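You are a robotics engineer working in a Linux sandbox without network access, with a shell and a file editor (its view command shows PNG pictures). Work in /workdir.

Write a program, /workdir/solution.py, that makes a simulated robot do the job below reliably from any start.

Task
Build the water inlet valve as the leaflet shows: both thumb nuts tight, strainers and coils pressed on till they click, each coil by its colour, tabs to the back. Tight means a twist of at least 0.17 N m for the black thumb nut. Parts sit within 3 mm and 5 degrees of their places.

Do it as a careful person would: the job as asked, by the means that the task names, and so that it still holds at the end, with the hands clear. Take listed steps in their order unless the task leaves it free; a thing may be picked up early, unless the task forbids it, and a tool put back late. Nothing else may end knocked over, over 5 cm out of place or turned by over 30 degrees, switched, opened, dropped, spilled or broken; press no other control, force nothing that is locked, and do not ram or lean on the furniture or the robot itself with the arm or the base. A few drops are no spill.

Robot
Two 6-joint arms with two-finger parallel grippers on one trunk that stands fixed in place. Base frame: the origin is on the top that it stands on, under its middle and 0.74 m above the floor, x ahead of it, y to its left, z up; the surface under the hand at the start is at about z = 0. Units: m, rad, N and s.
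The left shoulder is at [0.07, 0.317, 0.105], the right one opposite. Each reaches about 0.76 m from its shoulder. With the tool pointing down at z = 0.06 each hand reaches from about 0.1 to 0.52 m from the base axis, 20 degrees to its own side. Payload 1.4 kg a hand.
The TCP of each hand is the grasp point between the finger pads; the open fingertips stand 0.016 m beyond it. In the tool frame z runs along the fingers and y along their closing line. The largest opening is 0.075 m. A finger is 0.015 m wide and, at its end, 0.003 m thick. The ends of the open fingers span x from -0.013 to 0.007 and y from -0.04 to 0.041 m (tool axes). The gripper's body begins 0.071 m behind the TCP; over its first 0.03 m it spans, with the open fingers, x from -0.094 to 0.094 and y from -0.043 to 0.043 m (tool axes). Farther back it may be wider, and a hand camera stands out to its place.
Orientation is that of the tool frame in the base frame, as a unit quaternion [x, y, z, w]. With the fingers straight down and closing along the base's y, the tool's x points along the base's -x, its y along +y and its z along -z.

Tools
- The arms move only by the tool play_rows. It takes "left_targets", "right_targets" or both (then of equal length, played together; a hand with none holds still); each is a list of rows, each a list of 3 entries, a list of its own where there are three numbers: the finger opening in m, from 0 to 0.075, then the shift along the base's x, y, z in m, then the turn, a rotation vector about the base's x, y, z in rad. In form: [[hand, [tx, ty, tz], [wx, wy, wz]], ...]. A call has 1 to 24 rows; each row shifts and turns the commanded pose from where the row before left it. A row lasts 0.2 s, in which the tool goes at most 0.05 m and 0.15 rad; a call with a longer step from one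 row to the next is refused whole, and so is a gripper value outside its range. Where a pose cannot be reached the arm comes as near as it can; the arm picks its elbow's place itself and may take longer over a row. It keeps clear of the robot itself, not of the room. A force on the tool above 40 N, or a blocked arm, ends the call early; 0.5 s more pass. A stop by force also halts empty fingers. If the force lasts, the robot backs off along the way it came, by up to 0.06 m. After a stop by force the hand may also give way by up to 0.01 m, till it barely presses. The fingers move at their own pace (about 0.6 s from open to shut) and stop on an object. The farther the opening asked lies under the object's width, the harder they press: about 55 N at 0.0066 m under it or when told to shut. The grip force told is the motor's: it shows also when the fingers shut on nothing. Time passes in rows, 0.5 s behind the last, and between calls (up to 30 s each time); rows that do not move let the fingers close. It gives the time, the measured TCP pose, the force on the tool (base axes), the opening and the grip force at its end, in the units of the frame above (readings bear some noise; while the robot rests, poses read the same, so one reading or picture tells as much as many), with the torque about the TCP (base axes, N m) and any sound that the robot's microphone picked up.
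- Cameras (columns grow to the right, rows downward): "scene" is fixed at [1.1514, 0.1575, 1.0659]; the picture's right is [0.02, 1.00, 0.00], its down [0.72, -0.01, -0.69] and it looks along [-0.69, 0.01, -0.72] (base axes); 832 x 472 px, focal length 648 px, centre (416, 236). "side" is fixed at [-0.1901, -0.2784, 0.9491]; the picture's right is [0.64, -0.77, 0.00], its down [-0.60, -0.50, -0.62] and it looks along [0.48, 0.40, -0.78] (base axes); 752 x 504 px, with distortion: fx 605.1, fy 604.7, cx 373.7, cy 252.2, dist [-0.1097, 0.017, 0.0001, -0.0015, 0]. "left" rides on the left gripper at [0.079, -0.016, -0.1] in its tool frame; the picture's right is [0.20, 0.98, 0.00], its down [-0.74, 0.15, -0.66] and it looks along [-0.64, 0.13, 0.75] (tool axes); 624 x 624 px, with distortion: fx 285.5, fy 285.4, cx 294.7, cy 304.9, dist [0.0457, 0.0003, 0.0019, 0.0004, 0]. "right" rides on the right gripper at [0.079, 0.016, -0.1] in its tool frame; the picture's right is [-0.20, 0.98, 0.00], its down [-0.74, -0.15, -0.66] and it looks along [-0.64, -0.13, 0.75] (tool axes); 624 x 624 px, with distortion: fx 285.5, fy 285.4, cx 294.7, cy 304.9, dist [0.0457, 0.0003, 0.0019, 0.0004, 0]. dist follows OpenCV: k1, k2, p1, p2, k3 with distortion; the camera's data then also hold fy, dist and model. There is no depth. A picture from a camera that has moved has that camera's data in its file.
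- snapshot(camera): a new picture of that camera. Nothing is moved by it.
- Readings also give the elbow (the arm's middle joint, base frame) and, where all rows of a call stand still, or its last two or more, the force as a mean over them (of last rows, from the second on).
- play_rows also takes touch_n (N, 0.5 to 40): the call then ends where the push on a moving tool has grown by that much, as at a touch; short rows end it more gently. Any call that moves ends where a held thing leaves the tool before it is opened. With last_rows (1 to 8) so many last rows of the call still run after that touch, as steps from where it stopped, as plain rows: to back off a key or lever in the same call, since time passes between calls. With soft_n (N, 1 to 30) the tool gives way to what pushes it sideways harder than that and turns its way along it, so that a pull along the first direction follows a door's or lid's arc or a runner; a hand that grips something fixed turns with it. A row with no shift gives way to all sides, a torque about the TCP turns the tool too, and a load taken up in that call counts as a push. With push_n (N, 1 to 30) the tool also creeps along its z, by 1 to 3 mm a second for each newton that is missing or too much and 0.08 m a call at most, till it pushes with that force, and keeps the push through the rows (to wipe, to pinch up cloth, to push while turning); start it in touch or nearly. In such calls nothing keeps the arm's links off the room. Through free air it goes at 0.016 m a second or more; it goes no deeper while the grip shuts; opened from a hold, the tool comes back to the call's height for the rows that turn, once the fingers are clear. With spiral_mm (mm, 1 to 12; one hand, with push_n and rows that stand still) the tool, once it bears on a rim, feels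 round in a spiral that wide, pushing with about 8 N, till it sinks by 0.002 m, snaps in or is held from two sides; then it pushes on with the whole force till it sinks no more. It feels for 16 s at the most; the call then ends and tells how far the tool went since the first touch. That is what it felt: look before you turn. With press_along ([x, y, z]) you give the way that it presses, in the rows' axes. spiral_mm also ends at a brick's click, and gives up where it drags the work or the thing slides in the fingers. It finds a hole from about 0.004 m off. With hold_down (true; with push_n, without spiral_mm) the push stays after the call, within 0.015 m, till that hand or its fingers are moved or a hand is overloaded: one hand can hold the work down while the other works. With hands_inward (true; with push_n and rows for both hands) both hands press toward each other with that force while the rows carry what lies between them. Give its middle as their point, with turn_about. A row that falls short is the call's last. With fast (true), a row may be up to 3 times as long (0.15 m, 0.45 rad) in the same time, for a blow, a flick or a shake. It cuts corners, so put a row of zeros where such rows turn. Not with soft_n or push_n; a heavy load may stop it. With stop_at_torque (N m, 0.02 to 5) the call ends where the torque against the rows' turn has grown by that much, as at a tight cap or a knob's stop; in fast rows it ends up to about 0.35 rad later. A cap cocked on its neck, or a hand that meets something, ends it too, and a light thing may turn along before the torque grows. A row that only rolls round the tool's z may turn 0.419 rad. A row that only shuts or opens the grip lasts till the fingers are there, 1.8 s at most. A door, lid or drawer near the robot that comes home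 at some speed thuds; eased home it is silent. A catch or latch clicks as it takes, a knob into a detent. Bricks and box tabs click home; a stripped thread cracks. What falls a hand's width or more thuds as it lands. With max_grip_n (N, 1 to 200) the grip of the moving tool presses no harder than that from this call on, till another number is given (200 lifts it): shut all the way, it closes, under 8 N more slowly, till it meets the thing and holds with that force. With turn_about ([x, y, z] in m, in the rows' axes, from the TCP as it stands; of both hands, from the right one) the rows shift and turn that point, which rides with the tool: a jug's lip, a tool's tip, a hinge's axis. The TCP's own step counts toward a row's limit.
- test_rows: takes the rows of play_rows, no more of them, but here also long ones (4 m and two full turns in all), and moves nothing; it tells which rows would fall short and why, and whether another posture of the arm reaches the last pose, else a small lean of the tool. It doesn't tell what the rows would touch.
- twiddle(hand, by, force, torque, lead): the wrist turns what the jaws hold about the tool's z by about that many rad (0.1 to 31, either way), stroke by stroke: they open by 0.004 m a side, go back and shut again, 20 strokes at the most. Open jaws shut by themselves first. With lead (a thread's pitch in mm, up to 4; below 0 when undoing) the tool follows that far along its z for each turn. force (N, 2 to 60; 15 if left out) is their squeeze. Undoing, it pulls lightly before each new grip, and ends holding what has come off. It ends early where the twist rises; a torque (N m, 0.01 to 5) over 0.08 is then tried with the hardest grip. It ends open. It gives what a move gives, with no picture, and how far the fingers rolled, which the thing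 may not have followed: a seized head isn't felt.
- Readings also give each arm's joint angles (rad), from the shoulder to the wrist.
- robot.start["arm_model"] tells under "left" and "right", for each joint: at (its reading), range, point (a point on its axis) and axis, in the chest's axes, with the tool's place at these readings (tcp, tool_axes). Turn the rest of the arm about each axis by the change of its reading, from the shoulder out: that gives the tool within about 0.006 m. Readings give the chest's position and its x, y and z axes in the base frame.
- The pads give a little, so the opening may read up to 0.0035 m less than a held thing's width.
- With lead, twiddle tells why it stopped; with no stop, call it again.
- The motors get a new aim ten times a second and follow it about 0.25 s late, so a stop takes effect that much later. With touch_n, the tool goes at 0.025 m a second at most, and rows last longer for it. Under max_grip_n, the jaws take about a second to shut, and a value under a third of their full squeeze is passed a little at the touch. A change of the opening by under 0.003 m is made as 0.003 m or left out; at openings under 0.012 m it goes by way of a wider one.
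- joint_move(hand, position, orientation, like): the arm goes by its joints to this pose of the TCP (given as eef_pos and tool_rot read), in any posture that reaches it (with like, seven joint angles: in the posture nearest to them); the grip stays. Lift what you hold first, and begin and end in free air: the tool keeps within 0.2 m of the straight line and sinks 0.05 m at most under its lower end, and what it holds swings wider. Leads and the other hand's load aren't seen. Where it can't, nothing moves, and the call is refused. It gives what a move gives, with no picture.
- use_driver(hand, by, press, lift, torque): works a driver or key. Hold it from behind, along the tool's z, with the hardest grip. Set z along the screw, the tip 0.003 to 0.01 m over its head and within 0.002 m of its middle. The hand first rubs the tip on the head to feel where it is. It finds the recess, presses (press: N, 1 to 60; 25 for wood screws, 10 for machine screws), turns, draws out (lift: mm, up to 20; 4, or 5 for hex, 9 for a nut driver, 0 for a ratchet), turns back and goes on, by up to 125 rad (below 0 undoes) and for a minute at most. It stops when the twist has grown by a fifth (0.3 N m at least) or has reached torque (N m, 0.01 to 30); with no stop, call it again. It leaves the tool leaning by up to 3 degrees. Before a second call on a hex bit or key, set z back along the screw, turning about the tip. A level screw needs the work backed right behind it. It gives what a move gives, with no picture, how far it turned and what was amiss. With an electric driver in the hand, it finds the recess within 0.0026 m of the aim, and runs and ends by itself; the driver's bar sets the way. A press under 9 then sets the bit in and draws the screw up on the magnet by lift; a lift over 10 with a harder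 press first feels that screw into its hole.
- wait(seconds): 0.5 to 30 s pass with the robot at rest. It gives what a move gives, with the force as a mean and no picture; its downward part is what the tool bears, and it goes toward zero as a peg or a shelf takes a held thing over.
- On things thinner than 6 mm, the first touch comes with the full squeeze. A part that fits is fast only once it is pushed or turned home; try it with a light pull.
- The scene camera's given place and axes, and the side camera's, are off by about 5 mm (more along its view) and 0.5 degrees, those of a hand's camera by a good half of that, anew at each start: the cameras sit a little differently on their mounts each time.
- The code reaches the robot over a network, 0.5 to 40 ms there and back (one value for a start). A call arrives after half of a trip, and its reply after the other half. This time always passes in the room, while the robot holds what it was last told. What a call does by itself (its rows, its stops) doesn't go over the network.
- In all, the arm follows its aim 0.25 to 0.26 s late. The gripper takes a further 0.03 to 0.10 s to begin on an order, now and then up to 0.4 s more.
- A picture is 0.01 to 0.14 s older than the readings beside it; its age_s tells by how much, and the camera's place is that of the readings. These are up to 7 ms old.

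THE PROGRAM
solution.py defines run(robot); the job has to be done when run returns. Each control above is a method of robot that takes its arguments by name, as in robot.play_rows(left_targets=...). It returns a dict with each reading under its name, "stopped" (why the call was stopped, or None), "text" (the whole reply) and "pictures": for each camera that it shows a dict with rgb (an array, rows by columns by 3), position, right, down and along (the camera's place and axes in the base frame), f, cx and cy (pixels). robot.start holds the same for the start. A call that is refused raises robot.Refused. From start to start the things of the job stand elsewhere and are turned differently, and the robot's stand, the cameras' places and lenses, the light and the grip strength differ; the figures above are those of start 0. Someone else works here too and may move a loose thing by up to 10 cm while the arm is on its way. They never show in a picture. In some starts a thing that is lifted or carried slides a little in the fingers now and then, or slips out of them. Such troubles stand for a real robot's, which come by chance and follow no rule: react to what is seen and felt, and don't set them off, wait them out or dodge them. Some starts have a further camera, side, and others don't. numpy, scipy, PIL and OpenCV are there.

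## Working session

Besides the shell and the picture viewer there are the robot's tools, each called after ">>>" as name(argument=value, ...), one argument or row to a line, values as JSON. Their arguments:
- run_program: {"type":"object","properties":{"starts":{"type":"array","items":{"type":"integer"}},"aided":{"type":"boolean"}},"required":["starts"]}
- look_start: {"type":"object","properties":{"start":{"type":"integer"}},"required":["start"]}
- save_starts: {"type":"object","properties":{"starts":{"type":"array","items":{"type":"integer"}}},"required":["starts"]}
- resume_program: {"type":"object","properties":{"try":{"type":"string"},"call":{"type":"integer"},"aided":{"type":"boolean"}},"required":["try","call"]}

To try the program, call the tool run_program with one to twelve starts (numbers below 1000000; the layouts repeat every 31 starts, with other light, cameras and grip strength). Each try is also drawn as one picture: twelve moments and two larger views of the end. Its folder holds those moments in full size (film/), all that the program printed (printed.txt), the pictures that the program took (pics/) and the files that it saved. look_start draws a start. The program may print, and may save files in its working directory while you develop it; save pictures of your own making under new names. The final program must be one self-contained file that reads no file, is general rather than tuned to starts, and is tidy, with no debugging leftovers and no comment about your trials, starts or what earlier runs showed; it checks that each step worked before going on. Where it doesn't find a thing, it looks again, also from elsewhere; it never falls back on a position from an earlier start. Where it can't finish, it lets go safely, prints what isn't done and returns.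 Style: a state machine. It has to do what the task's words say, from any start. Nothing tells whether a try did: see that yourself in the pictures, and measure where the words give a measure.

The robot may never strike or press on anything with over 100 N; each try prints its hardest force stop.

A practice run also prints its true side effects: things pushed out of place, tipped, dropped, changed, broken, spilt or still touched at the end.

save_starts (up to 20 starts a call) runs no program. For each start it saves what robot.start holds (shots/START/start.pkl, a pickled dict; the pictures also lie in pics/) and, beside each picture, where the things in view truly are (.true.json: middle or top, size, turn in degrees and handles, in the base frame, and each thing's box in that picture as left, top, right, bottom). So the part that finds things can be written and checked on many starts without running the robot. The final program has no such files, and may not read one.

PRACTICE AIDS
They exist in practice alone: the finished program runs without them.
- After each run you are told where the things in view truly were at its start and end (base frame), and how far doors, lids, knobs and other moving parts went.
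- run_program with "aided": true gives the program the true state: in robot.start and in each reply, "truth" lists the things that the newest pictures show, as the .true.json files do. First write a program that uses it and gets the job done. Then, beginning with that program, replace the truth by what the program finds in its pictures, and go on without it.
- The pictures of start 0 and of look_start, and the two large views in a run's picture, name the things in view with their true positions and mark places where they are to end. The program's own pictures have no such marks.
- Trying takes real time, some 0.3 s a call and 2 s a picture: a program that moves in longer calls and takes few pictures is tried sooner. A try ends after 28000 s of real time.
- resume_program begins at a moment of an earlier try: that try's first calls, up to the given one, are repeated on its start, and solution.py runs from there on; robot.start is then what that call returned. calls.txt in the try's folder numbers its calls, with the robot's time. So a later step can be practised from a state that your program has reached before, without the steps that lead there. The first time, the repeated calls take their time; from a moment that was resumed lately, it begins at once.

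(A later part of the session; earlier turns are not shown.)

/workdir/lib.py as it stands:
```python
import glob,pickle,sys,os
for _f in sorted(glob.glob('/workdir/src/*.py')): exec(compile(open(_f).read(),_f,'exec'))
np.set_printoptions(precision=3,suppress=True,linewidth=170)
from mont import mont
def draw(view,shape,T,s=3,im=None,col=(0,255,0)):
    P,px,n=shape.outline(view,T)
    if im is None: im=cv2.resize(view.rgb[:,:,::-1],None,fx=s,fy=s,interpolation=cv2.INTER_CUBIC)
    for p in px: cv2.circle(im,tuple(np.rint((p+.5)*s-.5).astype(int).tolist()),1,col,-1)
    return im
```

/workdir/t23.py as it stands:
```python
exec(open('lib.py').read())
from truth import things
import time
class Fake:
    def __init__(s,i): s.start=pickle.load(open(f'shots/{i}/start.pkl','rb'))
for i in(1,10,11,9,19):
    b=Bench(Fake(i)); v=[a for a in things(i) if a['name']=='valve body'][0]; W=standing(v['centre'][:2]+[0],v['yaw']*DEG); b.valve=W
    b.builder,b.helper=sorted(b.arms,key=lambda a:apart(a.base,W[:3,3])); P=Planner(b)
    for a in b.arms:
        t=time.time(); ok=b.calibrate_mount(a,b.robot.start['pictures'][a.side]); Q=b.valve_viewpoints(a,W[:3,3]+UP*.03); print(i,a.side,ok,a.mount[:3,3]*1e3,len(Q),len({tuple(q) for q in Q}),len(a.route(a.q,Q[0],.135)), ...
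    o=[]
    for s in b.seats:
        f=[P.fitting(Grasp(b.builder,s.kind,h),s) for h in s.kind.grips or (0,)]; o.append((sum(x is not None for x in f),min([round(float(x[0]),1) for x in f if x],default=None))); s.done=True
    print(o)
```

```bash
cd /workdir && ls -la src && wc -l src/*.py dev.py x1.py lib.py t23.py && cat src/a_geometry.py src/b_arm.py
```

```text
total 72
drwxr-xr-x 2 agent agent  4096 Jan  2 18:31 .
drwxr-xr-x 9 agent agent  4096 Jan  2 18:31 ..
-rw-r--r-- 1 agent agent  2320 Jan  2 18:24 a_geometry.py
-rw-r--r-- 1 agent agent 12278 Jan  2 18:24 b_arm.py
-rw-r--r-- 1 agent agent 12311 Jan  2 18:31 c_vision.py
-rw-r--r-- 1 agent agent  7110 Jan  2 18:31 d_models.py
-rw-r--r-- 1 agent agent  8215 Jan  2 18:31 f_bench.py
-rw-r--r-- 1 agent agent 11644 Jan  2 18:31 g_hands.py
   89 src/a_geometry.py
  255 src/b_arm.py
  241 src/c_vision.py
  180 src/d_models.py
  183 src/f_bench.py
  257 src/g_hands.py
   30 dev.py
   79 x1.py
    9 lib.py
   14 t23.py
 1337 total
"""Builds the water inlet valve: diaphragms, guide tubes, clamp plate, nuts, strainers, coils.

Things are found in the hand cameras' pictures by fitting outline models.  The arm nearer to the
valve builds; the other one hands over what lies beyond its reach by setting it down between them.
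Lengths are metres, except in the shape models, which are written in millimetres.
"""
from dataclasses import dataclass, field

import cv2
import numpy as np
from scipy.optimize import least_squares
from scipy.spatial.transform import Rotation

MM = 1e-3
DEG = np.pi / 180
UP = np.array([0.0, 0.0, 1.0])


class Setback(Exception):
    """A step did not work; the job goes back to looking at how things stand."""


# ---------------------------------------------------------------------------------- geometry

def rot(vector):
    return cv2.Rodrigues(np.array(vector, float))[0]


def rotvec(matrix):
    return Rotation.from_matrix(matrix).as_rotvec()


def pose(rotation=None, position=(0, 0, 0)):
    T = np.eye(4)
    T[:3, 3] = position
    if rotation is not None:
        T[:3, :3] = rotation
    return T


def standing(position, yaw=0.0):
    """The pose of an upright thing."""
    return pose(rot(UP * yaw), position)


def inv(T):
    return pose(T[:3, :3].T, -T[:3, :3].T @ T[:3, 3])


def apply(T, points):
    return np.asarray(points) @ T[:3, :3].T + T[:3, 3]


def stepped(T, x):
    """T after a turn x[:3] and a shift x[3:], both in its own axes."""
    return T @ pose(rot(x[:3]), x[3:])


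def shifted(T, shift):
    return pose(T[:3, :3], T[:3, 3] + shift)


def difference(goal, T):
    """The shift and the turn from T to goal, in the axes that both are given in."""
    return np.r_[goal[:3, 3] - T[:3, 3], rotvec(goal[:3, :3] @ T[:3, :3].T)]


def yaw_of(T):
    return np.arctan2(T[1, 0] - T[0, 1], T[0, 0] + T[1, 1])


def tilt_of(T):
    return np.arccos(np.clip(T[2, 2], -1, 1))


def wrap(angle):
    return (angle + np.pi) % (2 * np.pi) - np.pi


def apart(a, b):
    """The distance between two points as seen from above."""
    return float(np.hypot(a[0] - b[0], a[1] - b[1]))


def pointing_down(heading, lean=0.0):
    """Tool axes with the camera looking toward heading and the fingertips leaning that way."""
    return rot(UP * heading) @ rot([0, -lean, 0]) @ np.diag([-1.0, 1.0, -1.0])


# -------------------------------------------------------------------------------------- arms

class Chain:
    """Kinematics of one arm, from the robot's own description of it."""

    JOINTS = [0, 1, 3, 4, 5, 6]
    MASSES = (1.5, 1.0, 0.5, 1.0)  # upper arm, forearm, wrist, gripper

    def __init__(self, start, side):
        model = start["arm_model"][side]
        chest = UP * start["chest position"][2]
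        self.rest = np.array(model["at"])[self.JOINTS]
        self.low, self.high = np.array(model["range"])[self.JOINTS].T
        self.points = np.array(model["point"])[self.JOINTS] + chest
        self.axes = np.array(model["axis"])[self.JOINTS]
        self.axes /= np.linalg.norm(self.axes, axis=1)[:, None]
        tool_axes = Rotation.from_matrix(np.transpose(model["tool_axes"])).as_matrix()
        self.tool = pose(tool_axes, model["tcp"] + chest)

    def frames(self, q):
        """The tool's pose, the joints' axes and a point on each of them."""
        R, t, axes, points = np.eye(3), np.zeros(3), [], []
        for axis, point, angle in zip(self.axes, self.points, q - self.rest):
            axes.append(R @ axis)
            points.append(R @ point + t)
            R = R @ rot(axis * angle)
            t = points[-1] - R @ point
        return pose(R, t) @ self.tool, np.array(axes), np.array(points)

    def pose(self, q):
        return self.frames(q)[0]

    def jacobian(self, q):
        T, axes, points = self.frames(q)
        return T, np.vstack([np.cross(axes, T[:3, 3] - points).T, axes.T])

    def gravity(self, q):
        """The torque of the arm's own weight about each joint."""
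        T, axes, p = self.frames(q)
        centres = np.array([p[1] + p[2], p[2] + p[3], 2 * p[4], p[5] + T[:3, 3]]) / 2
        carried = np.array([1, 2, 3, 5]) >= np.arange(6)[:, None]
        levers = ((centres - p[:, None]) * (carried * self.MASSES)[..., None]).sum(1)
        return (axes * np.cross(levers, -9.81 * UP)).sum(1)

    def solve(self, goal, q):
        """The joint angles near q that reach goal, whatever their limits; None if there are none."""
        weight = np.array([1, 1, 1, 0.2, 0.2, 0.2])
        for _ in range(30):
            T, J = self.jacobian(q)
            error, J = weight * difference(goal, T), weight[:, None] * J
            if np.linalg.norm(error) < 2e-5:
                return q
            change = np.linalg.solve(J.T @ J + 1e-5 * np.eye(6), J.T @ error)
            q = q + change * min(1.0, 0.5 / np.abs(change).max())
        return None

    def margin(self, q):
        return min((q - self.low).min(), (self.high - q).min())


class Arm:
    """One arm: its calibration, its readings and the joint angles that it was last told."""

    STIFFNESS = np.array([80.0, 80.0, 80.0, 10.0, 10.0, 10.0])   # N m per rad
    FRICTION = np.array([0.4, 0.95, 0.95, 0.7, 0.75, 0.6]) * DEG  # how far a joint trails its aim
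    PLAY = np.array([0.2, 0.0, 0.0, 0.0, 0.08, 0.08]) * DEG       # gear play, to either side
    FLEX = np.array([0.0, 0.07, 0.07, 0.22, 0.1, 0.0]) * DEG      # unread bending per N m

    def __init__(self, robot, side):
        self.robot, self.side = robot, side
        self.chain = Chain(robot.start, side)
        self.base = self.chain.points[0] * [1, 1, 0]
        self.offset = np.zeros(6)
        self.stand = np.eye(4)
        self.mount = np.eye(4)
        self.kick = 1.25 * np.tile(self.FRICTION, (2, 1))
        self.link = None
        self.read(robot.start)
        self.aim, self.aim_known = self.q, False
        self.opening = min(self.gap, 0.075)

    # Readings and calibration.

    def read(self, reply):
        """Takes the readings from a reply; the tool's pose refines the coarser joint angles."""
        value = lambda name: np.array(reply[f"{self.side}_{name}"], float)
        self.reply, self.gap, self.force = reply, float(value("finger_gap")), value("wrist_force")
        self.read_pose = pose(Rotation.from_quat(value("tool_rot")).as_matrix(), value("eef_pos"))
        q = value("joint angles")[Chain.JOINTS]
        T, J = self.chain.jacobian(q)
        weight = np.array([10, 10, 10, 1, 1, 1])
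        self.q = q + np.linalg.lstsq(np.vstack([weight[:, None] * J, np.eye(6)]),
                                     np.r_[weight * difference(self.read_pose, T), np.zeros(6)],
                                     rcond=None)[0]
        link = self.q if self.link is None else self.link
        self.link = np.clip(link, self.q - self.PLAY, self.q + self.PLAY)

    def bend(self, q):
        return self.offset + self.FLEX * self.chain.gravity(q)

    def pose(self, q=None):
        """Where the tool truly is, now or at the readings q."""
        q = self.link if q is None else q
        return self.stand @ self.chain.pose(q + self.bend(q))

    def azimuth(self, point):
        return np.arctan2(point[1] - self.base[1], point[0] - self.base[0])

    def joints_for(self, goal, near=None):
        """The readings at which the tool truly has this pose, or None."""
        if near is None:
            azimuth = self.azimuth(goal[:3, 3])
            heading = np.arctan2(-goal[0, 1], goal[1, 1])
            near = np.array([azimuth, 0.44, 1.27, 1.3, 1.57, wrap(azimuth - heading)])
        q = self.chain.solve(inv(self.stand) @ goal, near)
        return None if q is None else q - self.bend(q)

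    def reaching(self, goal, near=None):
        """Like joints_for, but the tool leans outward as far as the wrist's limit demands."""
        azimuth = self.azimuth(goal[:3, 3])
        outward = np.array([np.sin(azimuth), -np.cos(azimuth), 0.0])
        for _ in range(8):
            near = self.joints_for(goal, near)
            excess = 0.15 if near is None else near[3] - self.chain.high[3] + 0.07
            if excess < 0.01:
                return near
            goal = pose(rot(outward * 0.7 * excess) @ goal[:3, :3], goal[:3, 3])
        raise Setback("a pose is out of the arm's reach")

    # Paths: lists of joint angles, one for each row.

    def leg(self, a, b, floor=None, pace=1.0):
        """From a to b with a soft start and stop: straight, or round the base and above floor."""
        start, end = self.pose(a), self.pose(b)
        middle = self.pose((a + b) / 2)
        halves = np.array([difference(middle, start), difference(end, middle)])
        length, turn = (np.linalg.norm(halves[:, k:k + 3], axis=1).sum() for k in (0, 3))
        if length < 0.5 * MM and turn < 0.2 * DEG:
            return [b]
        count = int(np.ceil(max(length / 0.04, turn / 0.125) / pace)) + 2
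        speed = np.minimum(np.minimum(np.arange(count), np.arange(count)[::-1]) * 0.35 + 0.3, 1)
        path = []
        for share in np.cumsum(speed)[:-1] / speed.sum():
            q = a + (b - a) * share
            T = self.pose(q)
            if floor is None:
                T[:3, 3] = start[:3, 3] + (end[:3, 3] - start[:3, 3]) * share
            else:
                T[2, 3] = max(T[2, 3], floor)
            path.append(self.reaching(T, q))
        return path + [b]

    def route(self, a, b, height):
        """From a up to height, across, and down to b."""
        over_a, over_b = (self.reaching(shifted(T, UP * max(0.0, height - T[2, 3])), q)
                          for q, T in ((a, self.pose(a)), (b, self.pose(b))))
        return self.leg(a, over_a) + self.leg(over_a, over_b, height) + self.leg(over_b, b)

    def rows(self, path, opening):
        """The rows that lead along a path; steps too long for one row are split."""
        rows, last = [], self.chain.pose(self.aim)
        for q in path:
            T = self.chain.pose(q)
            step, last = difference(T, last), T
            count = int(max(np.linalg.norm(step[:3]) / 0.049, np.linalg.norm(step[3:]) / 0.148)) + 1
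            rows += [[opening, (step[:3] / count).tolist(), (step[3:] / count).tolist()]] * count
        return rows

    def allows(self, path, opening):
        """Whether the robot would follow the path without meeting its limits or itself."""
        sparse = path[::-(len(path) // 24 + 1)][::-1]
        poses = [self.chain.pose(q) for q in [self.aim] + sparse]
        steps = [difference(b, a) for a, b in zip(poses, poses[1:])]
        rows = [[opening, step[:3].tolist(), step[3:].tolist()] for step in steps]
        return "fall short" not in self.robot.test_rows(**{self.side + "_targets": rows})["text"]

    # Motion.

    def play(self, path, **options):
        """Plays a path and tells whether all of it was played."""
        rows = self.rows(path, self.opening)
        heard = ""
        for first in range(0, len(rows), 24):
            reply = self.robot.play_rows(**{self.side + "_targets": rows[first:first + 24]}, **options)
            self.read(reply)
            self.heard = heard = heard + reply["text"]
            if reply["stopped"] or "out of reach" in reply["text"]:
                self.aim, self.aim_known = self.q, False
                return False
        self.aim = path[-1]
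        return True

    def anchor(self):
        """Gives the arm a known aim again by telling it to go where it is; needs free air."""
        T = self.chain.pose(self.q)
        aim = self.q
        self.read(self.robot.joint_move(hand=self.side, position=T[:3, 3].tolist(),
                                        orientation=Rotation.from_matrix(T[:3, :3]).as_quat().tolist()))
        self.aim, self.aim_known = aim, True

    def follow(self, path, still=0):
        """Plays a path with each joint's aim ahead of it by its friction, and ends at rest."""
        led, lead, last = [], np.zeros(6), self.q
        for q in path:
            lead = np.clip(lead + 8 * (q - last), -self.FRICTION, self.FRICTION)
            led.append(np.clip(q + 0.85 * lead, self.chain.low + 0.005, self.chain.high - 0.005))
            last = q
        return self.play(led + [led[-1]] + [path[-1]] * (1 + still))

    def line(self, goal, pace=0.5, still=0):
        return self.follow(self.leg(self.q, self.reaching(goal, self.q), pace=pace), still)

    def nudge(self, change):
        """Moves joints by fractions of a degree, with a short kick over their friction."""
        way, joints = (change > 0).astype(int), np.arange(6)
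        start = self.q
        kicked = start + np.sign(change) * self.kick[way, joints] + 1.1 * change
        if not self.play([kicked, kicked, start + change]):
            return False
        missing = np.abs(change) - np.sign(change) * (self.q - start)
        learnt = self.kick[way, joints] + np.where(change, np.clip(0.6 * missing, -0.2 * DEG, 0.2 * DEG), 0)
        self.kick[way, joints] = np.clip(learnt, 0.4 * self.FRICTION, 2.5 * self.FRICTION)
        return True

    def settle(self, goal, across=0.8 * MM, upward=0.8 * MM, turn=1.0 * DEG, tries=14):
        """Brings the tool to goal within the tolerances; the wrist takes up the last errors."""
        for _ in range(tries):
            error = difference(goal, self.pose())
            J = self.chain.jacobian(self.link + self.offset)[1]
            size = error / [across, across, upward, turn, turn, turn]
            if max(np.hypot(*size[:2]), abs(size[2]), np.hypot(*size[3:5]), abs(size[5])) < 1:
                return True
            full = np.linalg.solve(J, error)
            moving = np.abs(full) > 0.4 * turn
            moving[1] |= abs(size[2]) > 0.8 or moving[2]
            moving[3:5] = True
            weight = 1 / np.array([across, across, upward, 2 * turn, 2 * turn, turn])
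            change = np.zeros(6)
            change[moving] = np.linalg.lstsq(weight[:, None] * J[:, moving], weight * error, rcond=None)[0]
            change[np.linalg.norm(weight[:, None] * J * change, axis=0) < 0.45] = 0
            change += np.where(change, np.sign(change) * self.PLAY + self.link - self.q, 0)
            if not change.any() or not self.nudge(change):
                break
        return False

    def bearing(self, q, force):
        """The aim at which the tool, held at the readings q, presses straight down with force."""
        J = self.chain.jacobian(q + self.offset)[1]
        return q - J[2] * force / self.STIFFNESS

    def grip(self, opening, **options):
        self.opening = float(np.clip(opening, 0.0, 0.075))
        return self.play([self.aim], **options)
```

```bash
cd /workdir && cat src/c_vision.py src/d_models.py
```

```text
# ------------------------------------------------------------------------ pictures and outlines

class View:
    """A picture, its lens, where the camera stood and which pixels the gripper hides."""

    def __init__(self, picture):
        self.rgb = np.asarray(picture["rgb"])
        self.image = cv2.GaussianBlur(self.rgb.astype(np.float32), (0, 0), 0.7)
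        self.focal = np.array([picture["f"], picture.get("fy", picture["f"])])
        self.centre = np.array([picture["cx"], picture["cy"]]) - 0.5
        self.dist = np.array(picture.get("dist", np.zeros(5)), float)
        axes = np.transpose([picture["right"], picture["down"], picture["along"]])
        self.camera = pose(Rotation.from_matrix(axes).as_matrix(), picture["position"])
        self.hidden = np.zeros(self.rgb.shape[:2], np.uint8)

    def project(self, points):
        p = apply(inv(self.camera), points)
        x, y = (np.clip(p[..., k] / np.maximum(p[..., 2], 1e-3), -1.8, 1.8) for k in (0, 1))
        k1, k2, p1, p2, k3 = self.dist
        r = x * x + y * y
        gain = 1 + r * (k1 + r * (k2 + r * k3))
        return np.stack([x * gain + 2 * p1 * x * y + p2 * (r + 2 * x * x),
                         y * gain + p1 * (r + 2 * y * y) + 2 * p2 * x * y], -1) * self.focal + self.centre

    def at_height(self, pixel, height):
        """The point at that height which a pixel shows."""
        lens = np.array([[self.focal[0], 0, self.centre[0]], [0, self.focal[1], self.centre[1]], [0, 0, 1]])
        flat = cv2.undistortPoints(np.array(pixel, float).reshape(1, 1, 2), lens, self.dist).ravel()
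        ray = self.camera[:3, :3] @ np.r_[flat, 1]
        return self.camera[:3, 3] + ray * (height - self.camera[2, 3]) / min(ray[2], -1e-3)

    def sees(self, pixels):
        rows, columns = self.hidden.shape
        x, y = np.rint(pixels[..., 0]).astype(int), np.rint(pixels[..., 1]).astype(int)
        inside = (x >= 3) & (x < columns - 3) & (y >= 3) & (y < rows - 3)
        return inside & (self.hidden[np.clip(y, 0, rows - 1), np.clip(x, 0, columns - 1)] == 0)

    def sample(self, pixels):
        pixels = pixels.astype(np.float32)
        return cv2.remap(self.image, pixels[..., 0], pixels[..., 1], cv2.INTER_CUBIC,
                         borderMode=cv2.BORDER_REPLICATE)

    def hide(self, hulls, T):
        """Marks the pixels behind convex bodies, given by their corners in the frame T."""
        for corners in hulls:
            outline = cv2.convexHull(np.rint(self.project(apply(T, corners))).astype(np.int32))
            cv2.fillConvexPoly(self.hidden, outline, 1)
            cv2.polylines(self.hidden, [outline], True, 1, 5)


class Shape:
    """A thing's sharp edges, and the upright cylinders and boxes that it consists of."""

    def __init__(self):
        self.points, self.tangents = np.zeros((0, 3)), np.zeros((0, 3))
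        self.cylinders, self.boxes, self.walls = [], [], []

    def edge(self, points, tangents):
        self.points = np.vstack([self.points, points * MM])
        self.tangents = np.vstack([self.tangents, tangents])

    def circle(self, x, y, z, radius):
        count = int(10 + 1.8 * radius)
        angle = (np.arange(count) + 0.5) * 2 * np.pi / count
        cos, sin = np.cos(angle), np.sin(angle)
        self.edge(np.c_[x + radius * cos, y + radius * sin, z + 0 * cos], np.c_[-sin, cos, 0 * cos])

    def line(self, a, b, count):
        step = np.subtract(b, a).astype(float)
        self.edge(a + np.outer(np.arange(1, count + 1) / (count + 1), step),
                  np.tile(step / np.linalg.norm(step), (count, 1)))

    def rectangle(self, x0, x1, y0, y1, z, spacing=7):
        corners = [(x0, y0, z), (x1, y0, z), (x1, y1, z), (x0, y1, z), (x0, y0, z)]
        for a, b in zip(corners, corners[1:]):
            self.line(a, b, int(apart(a, b) / spacing) + 1)

    def cylinder(self, x, y, z0, z1, radius, bore=0.0, wall=0):
        """A solid; wall is the number of points on each of its two upright outlines."""
        self.cylinders.append(np.array([x, y, z0, z1, radius, bore]) * MM)
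        if wall:
            self.walls.append((self.cylinders[-1], wall))

    def box(self, x0, x1, y0, y1, z0, z1):
        self.boxes.append(np.array([[x0, y0, z0], [x1, y1, z1]]) * MM)

    def absorb(self, other, position):
        """Adds the solids of another shape that stands, unturned, at position."""
        x, y, z = position
        self.cylinders += [cylinder + [x, y, z, z, 0, 0] for cylinder in other.cylinders]
        self.boxes += [box + position for box in other.boxes]

    def hulls(self):
        """The corners of each solid."""
        angle = np.arange(16) * np.pi / 8
        hulls = [np.vstack([np.c_[x + r * np.cos(angle), y + r * np.sin(angle), z + 0 * angle] for z in (z0, z1)])
                 for x, y, z0, z1, r, _ in self.cylinders]
        return hulls + [np.array(np.meshgrid(*box.T)).reshape(3, -1).T for box in self.boxes]

    def distance(self, points):
        """From each point to the nearest solid; negative inside."""
        excesses = [np.maximum(low - points, points - high) for low, high in self.boxes]
        for x, y, z0, z1, radius, bore in self.cylinders:
            r = np.hypot(points[:, 0] - x, points[:, 1] - y)
            excesses.append(np.c_[np.maximum(r - radius, bore - r if bore else -1),
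                                  np.maximum(z0 - points[:, 2], points[:, 2] - z1)])
        return np.min([np.linalg.norm(np.maximum(e, 0), axis=1) + np.minimum(e.max(1), 0) for e in excesses], 0)

    def hides(self, points, eye, skin=0.2 * MM):
        """Which points a solid hides from the eye."""
        way = eye - points
        way[np.abs(way) < 1e-9] = 1e-9
        level = (way[:, :2] ** 2).sum(1)
        hidden = np.zeros(len(points), bool)
        for x, y, z0, z1, radius, bore in self.cylinders:
            ends = (np.array([[z0 + skin], [z1 - skin]]) - points[:, 2]) / way[:, 2]
            enter, leave = np.maximum(ends.min(0), 0), np.minimum(ends.max(0), 1)
            off = points[:, :2] - [x, y]
            nearest = np.clip(-(off * way[:, :2]).sum(1) / level, enter, leave)
            r = np.linalg.norm(off + np.array([nearest, enter, leave])[..., None] * way[:, :2], axis=2)
            hidden |= (leave > enter) & (r[0] < radius - skin) & (r[1:].max(0) > bore + skin)
        for low, high in self.boxes:
            ends = np.array([low + skin - points, high - skin - points]) / way
            hidden |= np.maximum(ends.min(0).max(1), 0) < np.minimum(ends.max(0).min(1), 1)
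        return hidden

    def outline(self, view, T):
        """The edge points that the view shows: in the shape's frame, as pixels, and their normals."""
        eye = apply(inv(T), view.camera[:3, 3])
        points, tangents = [self.points], [self.tangents]
        for (x, y, z0, z1, radius, _), count in self.walls:
            toward = np.arctan2(eye[1] - y, eye[0] - x)
            spread = np.arccos(min(1.0, radius / apart(eye, (x, y))))
            z = np.linspace(z0, z1, count + 2)[1:-1]
            for angle in (toward - spread, toward + spread):
                points.append(np.c_[x + radius * np.cos(angle) + 0 * z, y + radius * np.sin(angle) + 0 * z, z])
                tangents.append(np.tile(UP, (count, 1)))
        points, tangents = np.vstack(points), np.vstack(tangents)
        pixels = view.project(apply(T, points))
        along = view.project(apply(T, points + 1e-4 * tangents)) - pixels
        along /= np.linalg.norm(along, axis=1)[:, None] + 1e-12
        shown = view.sees(pixels) & ~self.hides(points, eye)
        return points[shown], pixels[shown], np.c_[-along[:, 1], along[:, 0]][shown]


def edge_profiles(view, pixels, normals, reach):
    """Offsets along the normals, in half pixels, with the step of colour at each of them."""
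    offsets = np.arange(-reach - 1, reach + 1.01, 0.5)
    grid = pixels[:, None] + offsets[:, None] * normals[:, None]
    along = np.c_[normals[:, 1], -normals[:, 0]][:, None]
    colours = (view.sample(grid) + view.sample(grid + along) + view.sample(grid - along)) / 3
    return offsets[1:-1], colours[:, 2:] - colours[:, :-2]


def nearest_edges(view, pixels, normals, width):
    """How far along its normal each pixel's edge lies, and how distinct that edge is (0 to 1)."""
    offsets, steps = edge_profiles(view, pixels, normals, int(2.5 * width + 1))
    slope = np.linalg.norm(steps, axis=2) / np.sqrt(3)
    inner = slope[:, 1:-1]
    peaks = (inner >= slope[:, :-2]) & (inner > slope[:, 2:])
    merit = np.where(peaks, inner / (inner + 6) * np.exp(-0.5 * (offsets[1:-1] / width) ** 2), 0)
    index, best = np.arange(len(slope)), merit.argmax(1)
    a, b, c = (slope[index, best + k] for k in range(3))
    offset = offsets[best + 1] + 0.5 * np.clip(0.5 * (a - c) / np.minimum(a - 2 * b + c, -1e-6), -0.5, 0.5)
    return offset, np.where(merit[index, best] > 0, b * b / (b * b + 25), 0)


@dataclass
class Fit:
    pose: np.ndarray
    quality: float  # the share of the outline that lies on edges
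    count: int      # outline points in view


def fit(view, shape, guess, spread, pivot=(0, 0, 0), widths=(3, 2, 1.5, 1, 1), start=None):
    """Moves a shape onto the picture's edges.

    spread holds the doubts about guess: three turns about pivot and three shifts, in its own axes.
    """
    place = lambda x: stepped(guess @ pose(None, pivot), x) @ pose(None, np.negative(pivot))
    x = np.zeros(6) if start is None else start
    prior = np.asarray(spread, float) ** -2
    for width in widths:
        points, pixels, normals = shape.outline(view, place(x))
        if len(points) < 12:
            return Fit(guess, 0.0, len(points))
        offset, weight = nearest_edges(view, pixels, normals, width)
        J = np.stack([((view.project(apply(place(x + 1e-5 * e), points)) - pixels) * normals).sum(1) / 1e-5
                      for e in np.eye(6)], 1)
        change = np.zeros(6)
        for _ in range(4):
            w = 3 * weight / (1 + ((offset - J @ change) / (0.4 * width)) ** 2)
            change = np.linalg.solve(J.T @ (J * w[:, None]) + np.diag(prior), J.T @ (w * offset) - prior * x)
        x = x + change
    return Fit(place(x), float((weight * (np.abs(offset - J @ change) < 0.8)).mean()), len(points))


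def edge_maps(image, blur):
    """Eight pictures that tell how clear an edge across each of eight directions is."""
    gx, gy = cv2.Sobel(image, -1, 1, 0) / 8, cv2.Sobel(image, -1, 0, 1) / 8
    mean = np.full((1, 3), 1 / 3, np.float32)
    xx, xy, yy = (cv2.transform(product, mean) for product in (gx * gx, gx * gy, gy * gy))
    scale = (np.sqrt(xx + yy) + 4) ** 2
    maps = []
    for angle in np.arange(8, dtype=np.float32) * np.float32(np.pi / 8):
        cos, sin = np.cos(angle), np.sin(angle)
        share = np.maximum(cos * cos * xx + 2 * cos * sin * xy + sin * sin * yy, 0) / scale
        maps.append(cv2.GaussianBlur(share * np.sqrt(share), (0, 0), blur))
    return maps


def direction_bins(normals):
    return np.rint(np.arctan2(normals[:, 1], normals[:, 0]) * 8 / np.pi).astype(int) % 8


def best_shift(view, pixels, normals, reach):
    """The shift of an outline, up to reach pixels, that lays it best on edges, and its score."""
    if not hasattr(view, "maps"):
        view.maps = [np.pad(edges * (view.hidden == 0), 80) for edges in edge_maps(view.image, 1.5)]
    total = np.zeros((2 * reach + 1, 2 * reach + 1), np.float32)
    for (x, y), k in zip(np.rint(pixels).astype(int) + 80 - reach, direction_bins(normals)):
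        total += view.maps[k][y:y + 2 * reach + 1, x:x + 2 * reach + 1]
    y, x = np.unravel_index(total.argmax(), total.shape)
    return np.array([x, y]) - reach, total.max() / (len(pixels) + 10)


def snap(view, shape, guesses, reach):
    """The guess, shifted level, whose outline lies best on edges; None if none is in view."""
    best, best_score = None, 0.0
    for guess in guesses:
        points, pixels, normals = shape.outline(view, guess)
        if len(points) < 12:
            continue
        shift, score = best_shift(view, pixels, normals, reach)
        if score > best_score:
            middle = apply(guess, points.mean(0))
            moved = view.at_height(view.project(middle) + shift, middle[2]) - middle
            best, best_score = shifted(guess, moved), score
    return best


# ------------------------------------------------------------------------------------- shapes
# The valve's frame: x along the row of bowls from HOT to COLD, y toward the back, z up from the top.

BOWLS, POSTS, PORTS = (-46, 0, 46), (-88, 88), (-23, 23)
ROW, PORT_ROW = 15, -28.2


def valve_shape():
    shape = Shape()
    shape.box(-110, 110, -54, 54, 0, 9.8)
    shape.rectangle(-109.3, 109.3, -53.7, 53.7, 9.8)
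    shape.rectangle(-66.2, 66.2, -53, -42.9, 10.1)
    shape.box(-71.8, 71.8, -8, 37.8, 9.8, 31)
    shape.rectangle(-71.8, 71.8, -8, 37.8, 31)
    for x in BOWLS:
        shape.cylinder(x, ROW, 31, 42, 21.6, 14.84)
        for z, radius in ((42, 21.6), (42, 14.84), (32, 3.7)):
            shape.circle(x, ROW, z, radius)
        shape.box(x - 6, x + 6, 37, 55, 16, 28)
    for x in PORTS:
        shape.cylinder(x, PORT_ROW, 9.8, 34.2, 13.27, 8.94)
        shape.circle(x, PORT_ROW, 34.2, 13.27)
        shape.circle(x, PORT_ROW, 34.2, 8.94)
    for x in POSTS:
        shape.cylinder(x, ROW, 9.8, 49, 6)
        shape.cylinder(x, ROW, 49, 65, 2.3)
        for y in (-42, 42):
            shape.circle(np.sign(x) * 97.8, y, 10.5, 2.7)
    return shape


def drum(shape, z0, z1, radius, bore=0.0, wall=3):
    """Adds a cylinder on the axis with all its outlines."""
    shape.cylinder(0, 0, z0, z1, radius, bore, wall)
    shape.circle(0, 0, z0, radius)
    shape.circle(0, 0, z1, radius)


def diaphragm_shape():
    shape = Shape()
    drum(shape, 0, 3.1, 14.5, wall=0)
    drum(shape, 3.1, 11.5, 6.25)
    shape.cylinder(0, 0, 11.5, 13.5, 4.5)
    return shape


def tube_shape():
    shape = Shape()
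    drum(shape, 0, 13.9, 14.5)
    drum(shape, 13.9, 44.4, 5.95, wall=8)
    shape.cylinder(0, 0, 44.4, 46.1, 4.5)
    shape.circle(0, 0, 46.1, 4.5)
    return shape


def plate_shape():
    shape = Shape()
    shape.box(-102, 102, -19, 19, 0, 4)
    shape.rectangle(-102, 102, -19, 19, 4)
    shape.rectangle(-102, 102, -19, 19, 0)
    for x in BOWLS + POSTS:
        shape.circle(x, 0, 4, 6.75 if x in BOWLS else 3.2)
    return shape


def nut_shape():
    shape = Shape()
    shape.cylinder(0, 0, 0, 4, 7)
    drum(shape, 4.1, 13, 12.1)
    shape.circle(0, 0, 13, 2.55)
    return shape


def strainer_shape():
    shape = Shape()
    shape.cylinder(0, 0, 0, 9.3, 8)
    drum(shape, 9.3, 17.4, 12.25)
    shape.circle(0, 0, 17.8, 9)
    return shape


def coil_shape():
    """The tabs point along y."""
    shape = Shape()
    drum(shape, 0, 28.7, 15.9, wall=6)
    shape.circle(0, 0, 29, 12)
    shape.circle(0, 0, 29, 6.25)
    shape.box(-8.5, 8.5, 12, 22.5, 8.3, 25.6)
    for z in (8.3, 25.6):
        shape.line((-8.5, 22.5, z), (8.5, 22.5, z), 6)
    for side in (-1, 1):
        shape.line((8.5 * side, 22.5, 8.3), (8.5 * side, 22.5, 25.6), 4)
        for z in (8.3, 25.6):
            shape.line((8.5 * side, 14, z), (8.5 * side, 22.5, z), 3)
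        shape.box(4.5 * side - 3.1, 4.5 * side + 3.1, 22.5, 31, 16.6, 17.1)
        shape.line((1.4 * side, 31, 17.1), (7.6 * side, 31, 17.1), 3)
        for x in (1.4, 7.6):
            shape.line((x * side, 22.5, 17.1), (x * side, 31, 17.1), 3)
    return shape


# The gripper, in the tool's frame.  Each cut across a finger: z, back x, front x, thickness.
FINGER_CUTS = np.array([(15.6, -4.8, 6.4, 2.5), (2.4, -16.5, 6.8, 4.5), (-12.8, -27.5, 7.2, 6.9),
                        (-27.4, -37.3, 7.5, 12.7), (-53.6, -55.0, 8.2, 23.0)])
TIP = 15.6 * MM


def finger_cut(cut, gap, side):
    z, back, front, thickness = cut
    return np.array([(x, side * (gap / MM / 2 + t), z) for x in (back, front) for t in (0, thickness)]) * MM


def gripper_hulls(gap):
    """Convex bodies that cover what a hand camera shows of its own gripper."""
    hulls = [np.vstack([finger_cut(a, gap, side), finger_cut(b, gap, side)])
             for side in (-1, 1) for a, b in zip(FINGER_CUTS, FINGER_CUTS[1:])]
    return hulls + [np.array(np.meshgrid((-90, 8), (-75, 75), (-110, -59))).reshape(3, -1).T * MM]


def finger_points(gap):
    """Points on the fingers' skin, for keeping them clear of things."""
    points = []
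    for z in np.r_[np.arange(15.6, -30, -4), -38, -46, -53.6]:
        back, front, thickness = (np.interp(-z, -FINGER_CUTS[:, 0], FINGER_CUTS[:, k]) for k in (1, 2, 3))
        points += [(x, side * (gap / MM / 2 + t), z) for side in (-1, 1) for t in (0, thickness)
                   for x in np.linspace(back, front, int((front - back) / 6) + 2)]
    return np.array(points) * MM


def finger_shape(gap):
    """The fingers' edges that the hand camera shows clearly."""
    shape = Shape()
    inner = [(5.37, 0, 15.63), (-4.82, 0, 15.58), (-16.55, 0, 2.43), (-37.31, 0, -27.4)]
    outer = [(5.37, 0, 15.63), (6.41, 2.42, 15.55), (7.21, 6.86, -12.76), (8.17, 22.96, -53.57)]
    for side in (-1, 1):
        for corners, counts in ((inner, (6, 12, 12)), (outer, (2, 14, 16))):
            corners = [(x, side * (gap / MM / 2 + t), z) for x, t, z in corners]
            for a, b, count in zip(corners, corners[1:], counts):
                shape.line(a, b, count)
    return shape


@dataclass(eq=False)
class Kind:
    """What there is to know about handling one kind of part."""
    name: str
    shape: Shape
    width: float         # between the fingers
    tips: float          # height of the fingertips over the part's foot while it is held
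    top: float           # the part's height
    reach: float         # its farthest point from its axis
    mouth: float         # height of its foot over the table where it begins to go into its seat
    seated: float        # and where it is home
    grips: tuple = None  # headings of the tool against the part; any, if it is round
    turns: tuple = None  # turns of the part against the valve that are right; any, if it is round
    fasten: str = "lay"  # "lay", "press" or "screw"

    def __post_init__(self):
        for length in ("width", "tips", "top", "reach", "mouth", "seated"):
            setattr(self, length, getattr(self, length) * MM)


ALL_ROUND = np.arange(24) * 15 * DEG
COIL_GRIPS = tuple((middle + aside) * DEG for middle in (-90, 90) for aside in (0, -15, 15, -28, 28))

DIAPHRAGM = Kind("diaphragm", diaphragm_shape(), 12.5, 5.3, 13.5, 14.5, 42, 32)
TUBE = Kind("guide tube", tube_shape(), 12, 24, 46, 14.5, 42, 35)
PLATE = Kind("clamp plate", plate_shape(), 38, 0.8, 4, 104, 81, 49, (0, np.pi), (0, np.pi))
NUT = Kind("thumb nut", nut_shape(), 24.5, 4.5, 13, 12.5, 65, 53, fasten="screw")
STRAINER = Kind("strainer", strainer_shape(), 24.5, 11, 18, 12.5, 34.2, 25, fasten="press")
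RED, WHITE, BLUE = COILS = [Kind(colour + " coil", coil_shape(), 32, 14.5, 29, 32, 81, 53, COIL_GRIPS, (0,), "press")
                            for colour in ("red", "white", "blue")]
KINDS = [DIAPHRAGM, TUBE, PLATE, NUT, STRAINER] + COILS

# The leaflet's steps in their order: which part goes where.
LEAFLET = ([(DIAPHRAGM, x, ROW) for x in BOWLS] + [(TUBE, x, ROW) for x in BOWLS] + [(PLATE, 0, ROW)]
           + [(NUT, x, ROW) for x in POSTS] + [(STRAINER, x, PORT_ROW) for x in PORTS]
           + [(coil, x, ROW) for coil, x in zip(COILS, BOWLS)])
```

```bash
cd /workdir && cat src/f_bench.py
```

```text
# ------------------------------------------------------------------ what is known about the bench

@dataclass(eq=False)
class Part:
    """A loose part where it was last seen."""
    kind: Kind
    pose: np.ndarray
    spurned: list = field(default_factory=list)  # grasps that did not work on it

    @property
    def position(self):
        return self.pose[:3, 3]


@dataclass(eq=False)
class Seat:
    """A place on the valve for one part."""
    kind: Kind
    position: np.ndarray
    done: bool = False
    setbacks: int = 0

    def pose(self, turn=0.0, height=None):
        """The part's pose in the valve's frame: home, or with its foot at that height."""
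        return standing([*self.position[:2], self.position[2] if height is None else height], turn)

    def __str__(self):
        return f"{self.kind.name} at {self.position[0] / MM:+.0f} mm"


class Bench:
    """The arms, the valve and the loose parts, and the looking that keeps them up to date."""

    TRAVEL = 0.135  # height of the TCP at which an empty hand clears everything

    def __init__(self, robot):
        self.robot = robot
        self.arms = [Arm(robot, side) for side in ("left", "right")]
        self.builder = self.helper = self.active = None
        self.valve = None
        self.parts = []
        self.seats = [Seat(kind, np.array([x * MM, y * MM, kind.seated])) for kind, x, y in LEAFLET]

    def assembly(self):
        """The valve's shape with all that has been put on it."""
        shape = valve_shape()
        for seat in self.seats:
            if seat.done:
                shape.absorb(seat.kind.shape, seat.position)
        return shape

    def clearance(self, points, but=None):
        """The least distance from the points to the valve and the loose parts."""
        things = [(self.assembly(), self.valve)] + [(p.kind.shape, p.pose) for p in self.parts if p is not but]
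        middle = points.mean(0)
        return min([shape.distance(apply(inv(T), points)).min() for shape, T in things
                    if apart(T[:3, 3], middle) < 0.26], default=1.0)

    # Moving about.

    def park(self, arm):
        azimuth = np.sign(arm.base[1]) * 0.6
        position = arm.base + 0.27 * np.array([np.cos(azimuth), np.sin(azimuth), 0]) + UP * 0.15
        self.travel(arm, arm.reaching(pose(pointing_down(azimuth, 0.1), position)))
        self.active = None

    def use(self, arm):
        """Only one arm at a time is away from its parking place."""
        if self.active not in (None, arm):
            self.park(self.active)
        self.active = arm

    def travel(self, arm, goal, height=TRAVEL, still=0):
        if not arm.follow(arm.route(arm.q, goal, height), still):
            raise Setback(f"the {arm.side} arm was stopped on its way")

    # Pictures.

    def picture(self, arm):
        view = View(self.robot.snapshot(camera=arm.side)["pictures"][arm.side])
        view.joints, view.tool = arm.link, arm.pose()
        view.camera = view.tool @ arm.mount
        view.hide(gripper_hulls(arm.gap), view.tool)
        return view

    def calibrate_mount(self, arm, picture):
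        """Finds from the fingers' outline how the camera truly sits on the gripper."""
        view, shape = View(picture), finger_shape(arm.gap)
        tool = arm.read_pose
        _, pixels, normals = shape.outline(view, tool)
        shift = best_shift(view, pixels, normals, 14)[0] / view.focal * 0.13
        mount = inv(tool) @ view.camera
        found = fit(view, shape, tool, [0.004] * 3 + [2 * MM] * 3, mount[:3, 3], (5, 4, 3, 2, 2, 1.5, 1, 1),
                    np.r_[0, 0, 0, mount[:3, :2] @ shift])
        arm.mount = inv(found.pose) @ view.camera if found.quality > 0.5 else mount
        return found.quality > 0.5

    def lock_valve(self, view, guess, rough=False):
        """The valve's pose as this view shows it, or None."""
        shape = self.assembly()
        doubt = np.array([1 * DEG] * 3 + [4 * MM] * 3) * (4 if rough else 1)
        if not rough:
            found = fit(view, shape, guess, doubt, widths=(4, 3, 2, 1.5, 1, 1))
            if found.quality > 0.62 and found.count > 60:
                return found.pose
        guesses = [shifted(stepped(guess, [0, 0, turn * DEG, 0, 0, 0]), (guess[:3, 3] - view.camera[:3, 3]) * farther)
                   for turn in (-8, -4, 0, 4, 8) for farther in ((-0.07, 0, 0.07) if rough else (0,))]
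        guess = snap(view, shape, guesses, 60 if rough else 30)
        if guess is not None:
            found = fit(view, shape, guess, doubt, widths=(5, 4, 4, 3, 3, 2, 2, 1.5, 1, 1))
            if found.quality > 0.55 and found.count > 60:
                return found.pose
        return None

    def valve_viewpoints(self, arm, target):
        """Arm postures, well apart from each other, from which the camera shows the target."""
        toward = arm.azimuth(target)
        probe = View(self.robot.start["pictures"][arm.side])
        found = []
        for radius in (0.21, 0.27, 0.33):
            for aside in (-0.7, -0.35, 0, 0.35, 0.7):
                for turn in (-1.4, -0.9, -0.45, 0, 0.45, 0.9, 1.4):
                    for height, lean in ((0.125, 0.0), (0.17, 0.2)):
                        azimuth = toward + aside
                        position = arm.base + [radius * np.cos(azimuth), radius * np.sin(azimuth), height]
                        tool = pose(pointing_down(azimuth + turn, lean), position)
                        probe.camera = tool @ arm.mount
                        column, row = probe.project(target)
                        if 0.17 < position[0] < 0.37 and 140 < column < 460 and 100 < row < 250:
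                            q = arm.joints_for(tool)
                            if q is not None and arm.chain.margin(q) > 0.05:
                                found.append((apart(probe.camera[:3, 3], target), q))
        chosen = [q for _, q in sorted(found, key=lambda entry: entry[0])[:1]]
        while found and len(chosen) < 8:
            novelty = lambda entry: min(np.linalg.norm((entry[1] - q) * [2, 2, 1, 1, 1, 0.7]) for q in chosen) - entry[0]
            chosen.append(max(found, key=novelty)[1])
        return chosen

    def calibrate_joints(self, arm, guess):
        """Finds the joints' offsets from views of the valve, which lies flat and still."""
        self.use(arm)
        views, sightings = [], []
        for q in self.valve_viewpoints(arm, guess[:3, 3] + UP * 0.03):
            self.travel(arm, q, still=3)
            view = self.picture(arm)
            seen = self.lock_valve(view, guess, rough=True)
            if seen is None:
                if not sightings and len(views) >= 1:
                    return None
                views.append(view)
                continue
            views.append(view)
            sightings.append((arm.link + arm.FLEX * arm.chain.gravity(arm.link), inv(view.tool) @ seen))
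            guess, misfit = self.solve_offsets(arm, sightings, seen)
            if misfit > 3:
                sightings = sightings[-1:]
                guess, _ = self.solve_offsets(arm, sightings, seen)
            if len(sightings) == 5:
                break
        if len(sightings) < 2:
            return None
        if self.valve is not None:
            arm.stand = self.valve @ inv(guess) @ arm.stand
        for view in views:
            view.tool = arm.pose(view.joints)
            view.camera = view.tool @ arm.mount
        return guess, views

    @staticmethod
    def solve_offsets(arm, sightings, guess):
        """Sets the arm's offsets; gives the valve's pose and the worst misfit in millimetres."""
        def misfits(x):
            valve = standing([x[6], x[7], x[8]], x[9])
            errors = [difference(valve @ inv(seen), arm.chain.pose(q + x[:6])) for q, seen in sightings]
            return np.array(errors) * [1e3, 1e3, 1e3, 200, 200, 200]

        prior = np.r_[1e3, [20] * 5, 0, 0, 700, 0]
        x = least_squares(lambda x: np.r_[misfits(x).ravel(), prior * x],
                          np.r_[arm.offset, guess[:2, 3], 0, yaw_of(guess)], max_nfev=10).x
        arm.offset, arm.stand = x[:6], pose(None, -UP * x[8])
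        return standing([x[6], x[7], 0], x[9]), np.abs(misfits(x)).max()
```

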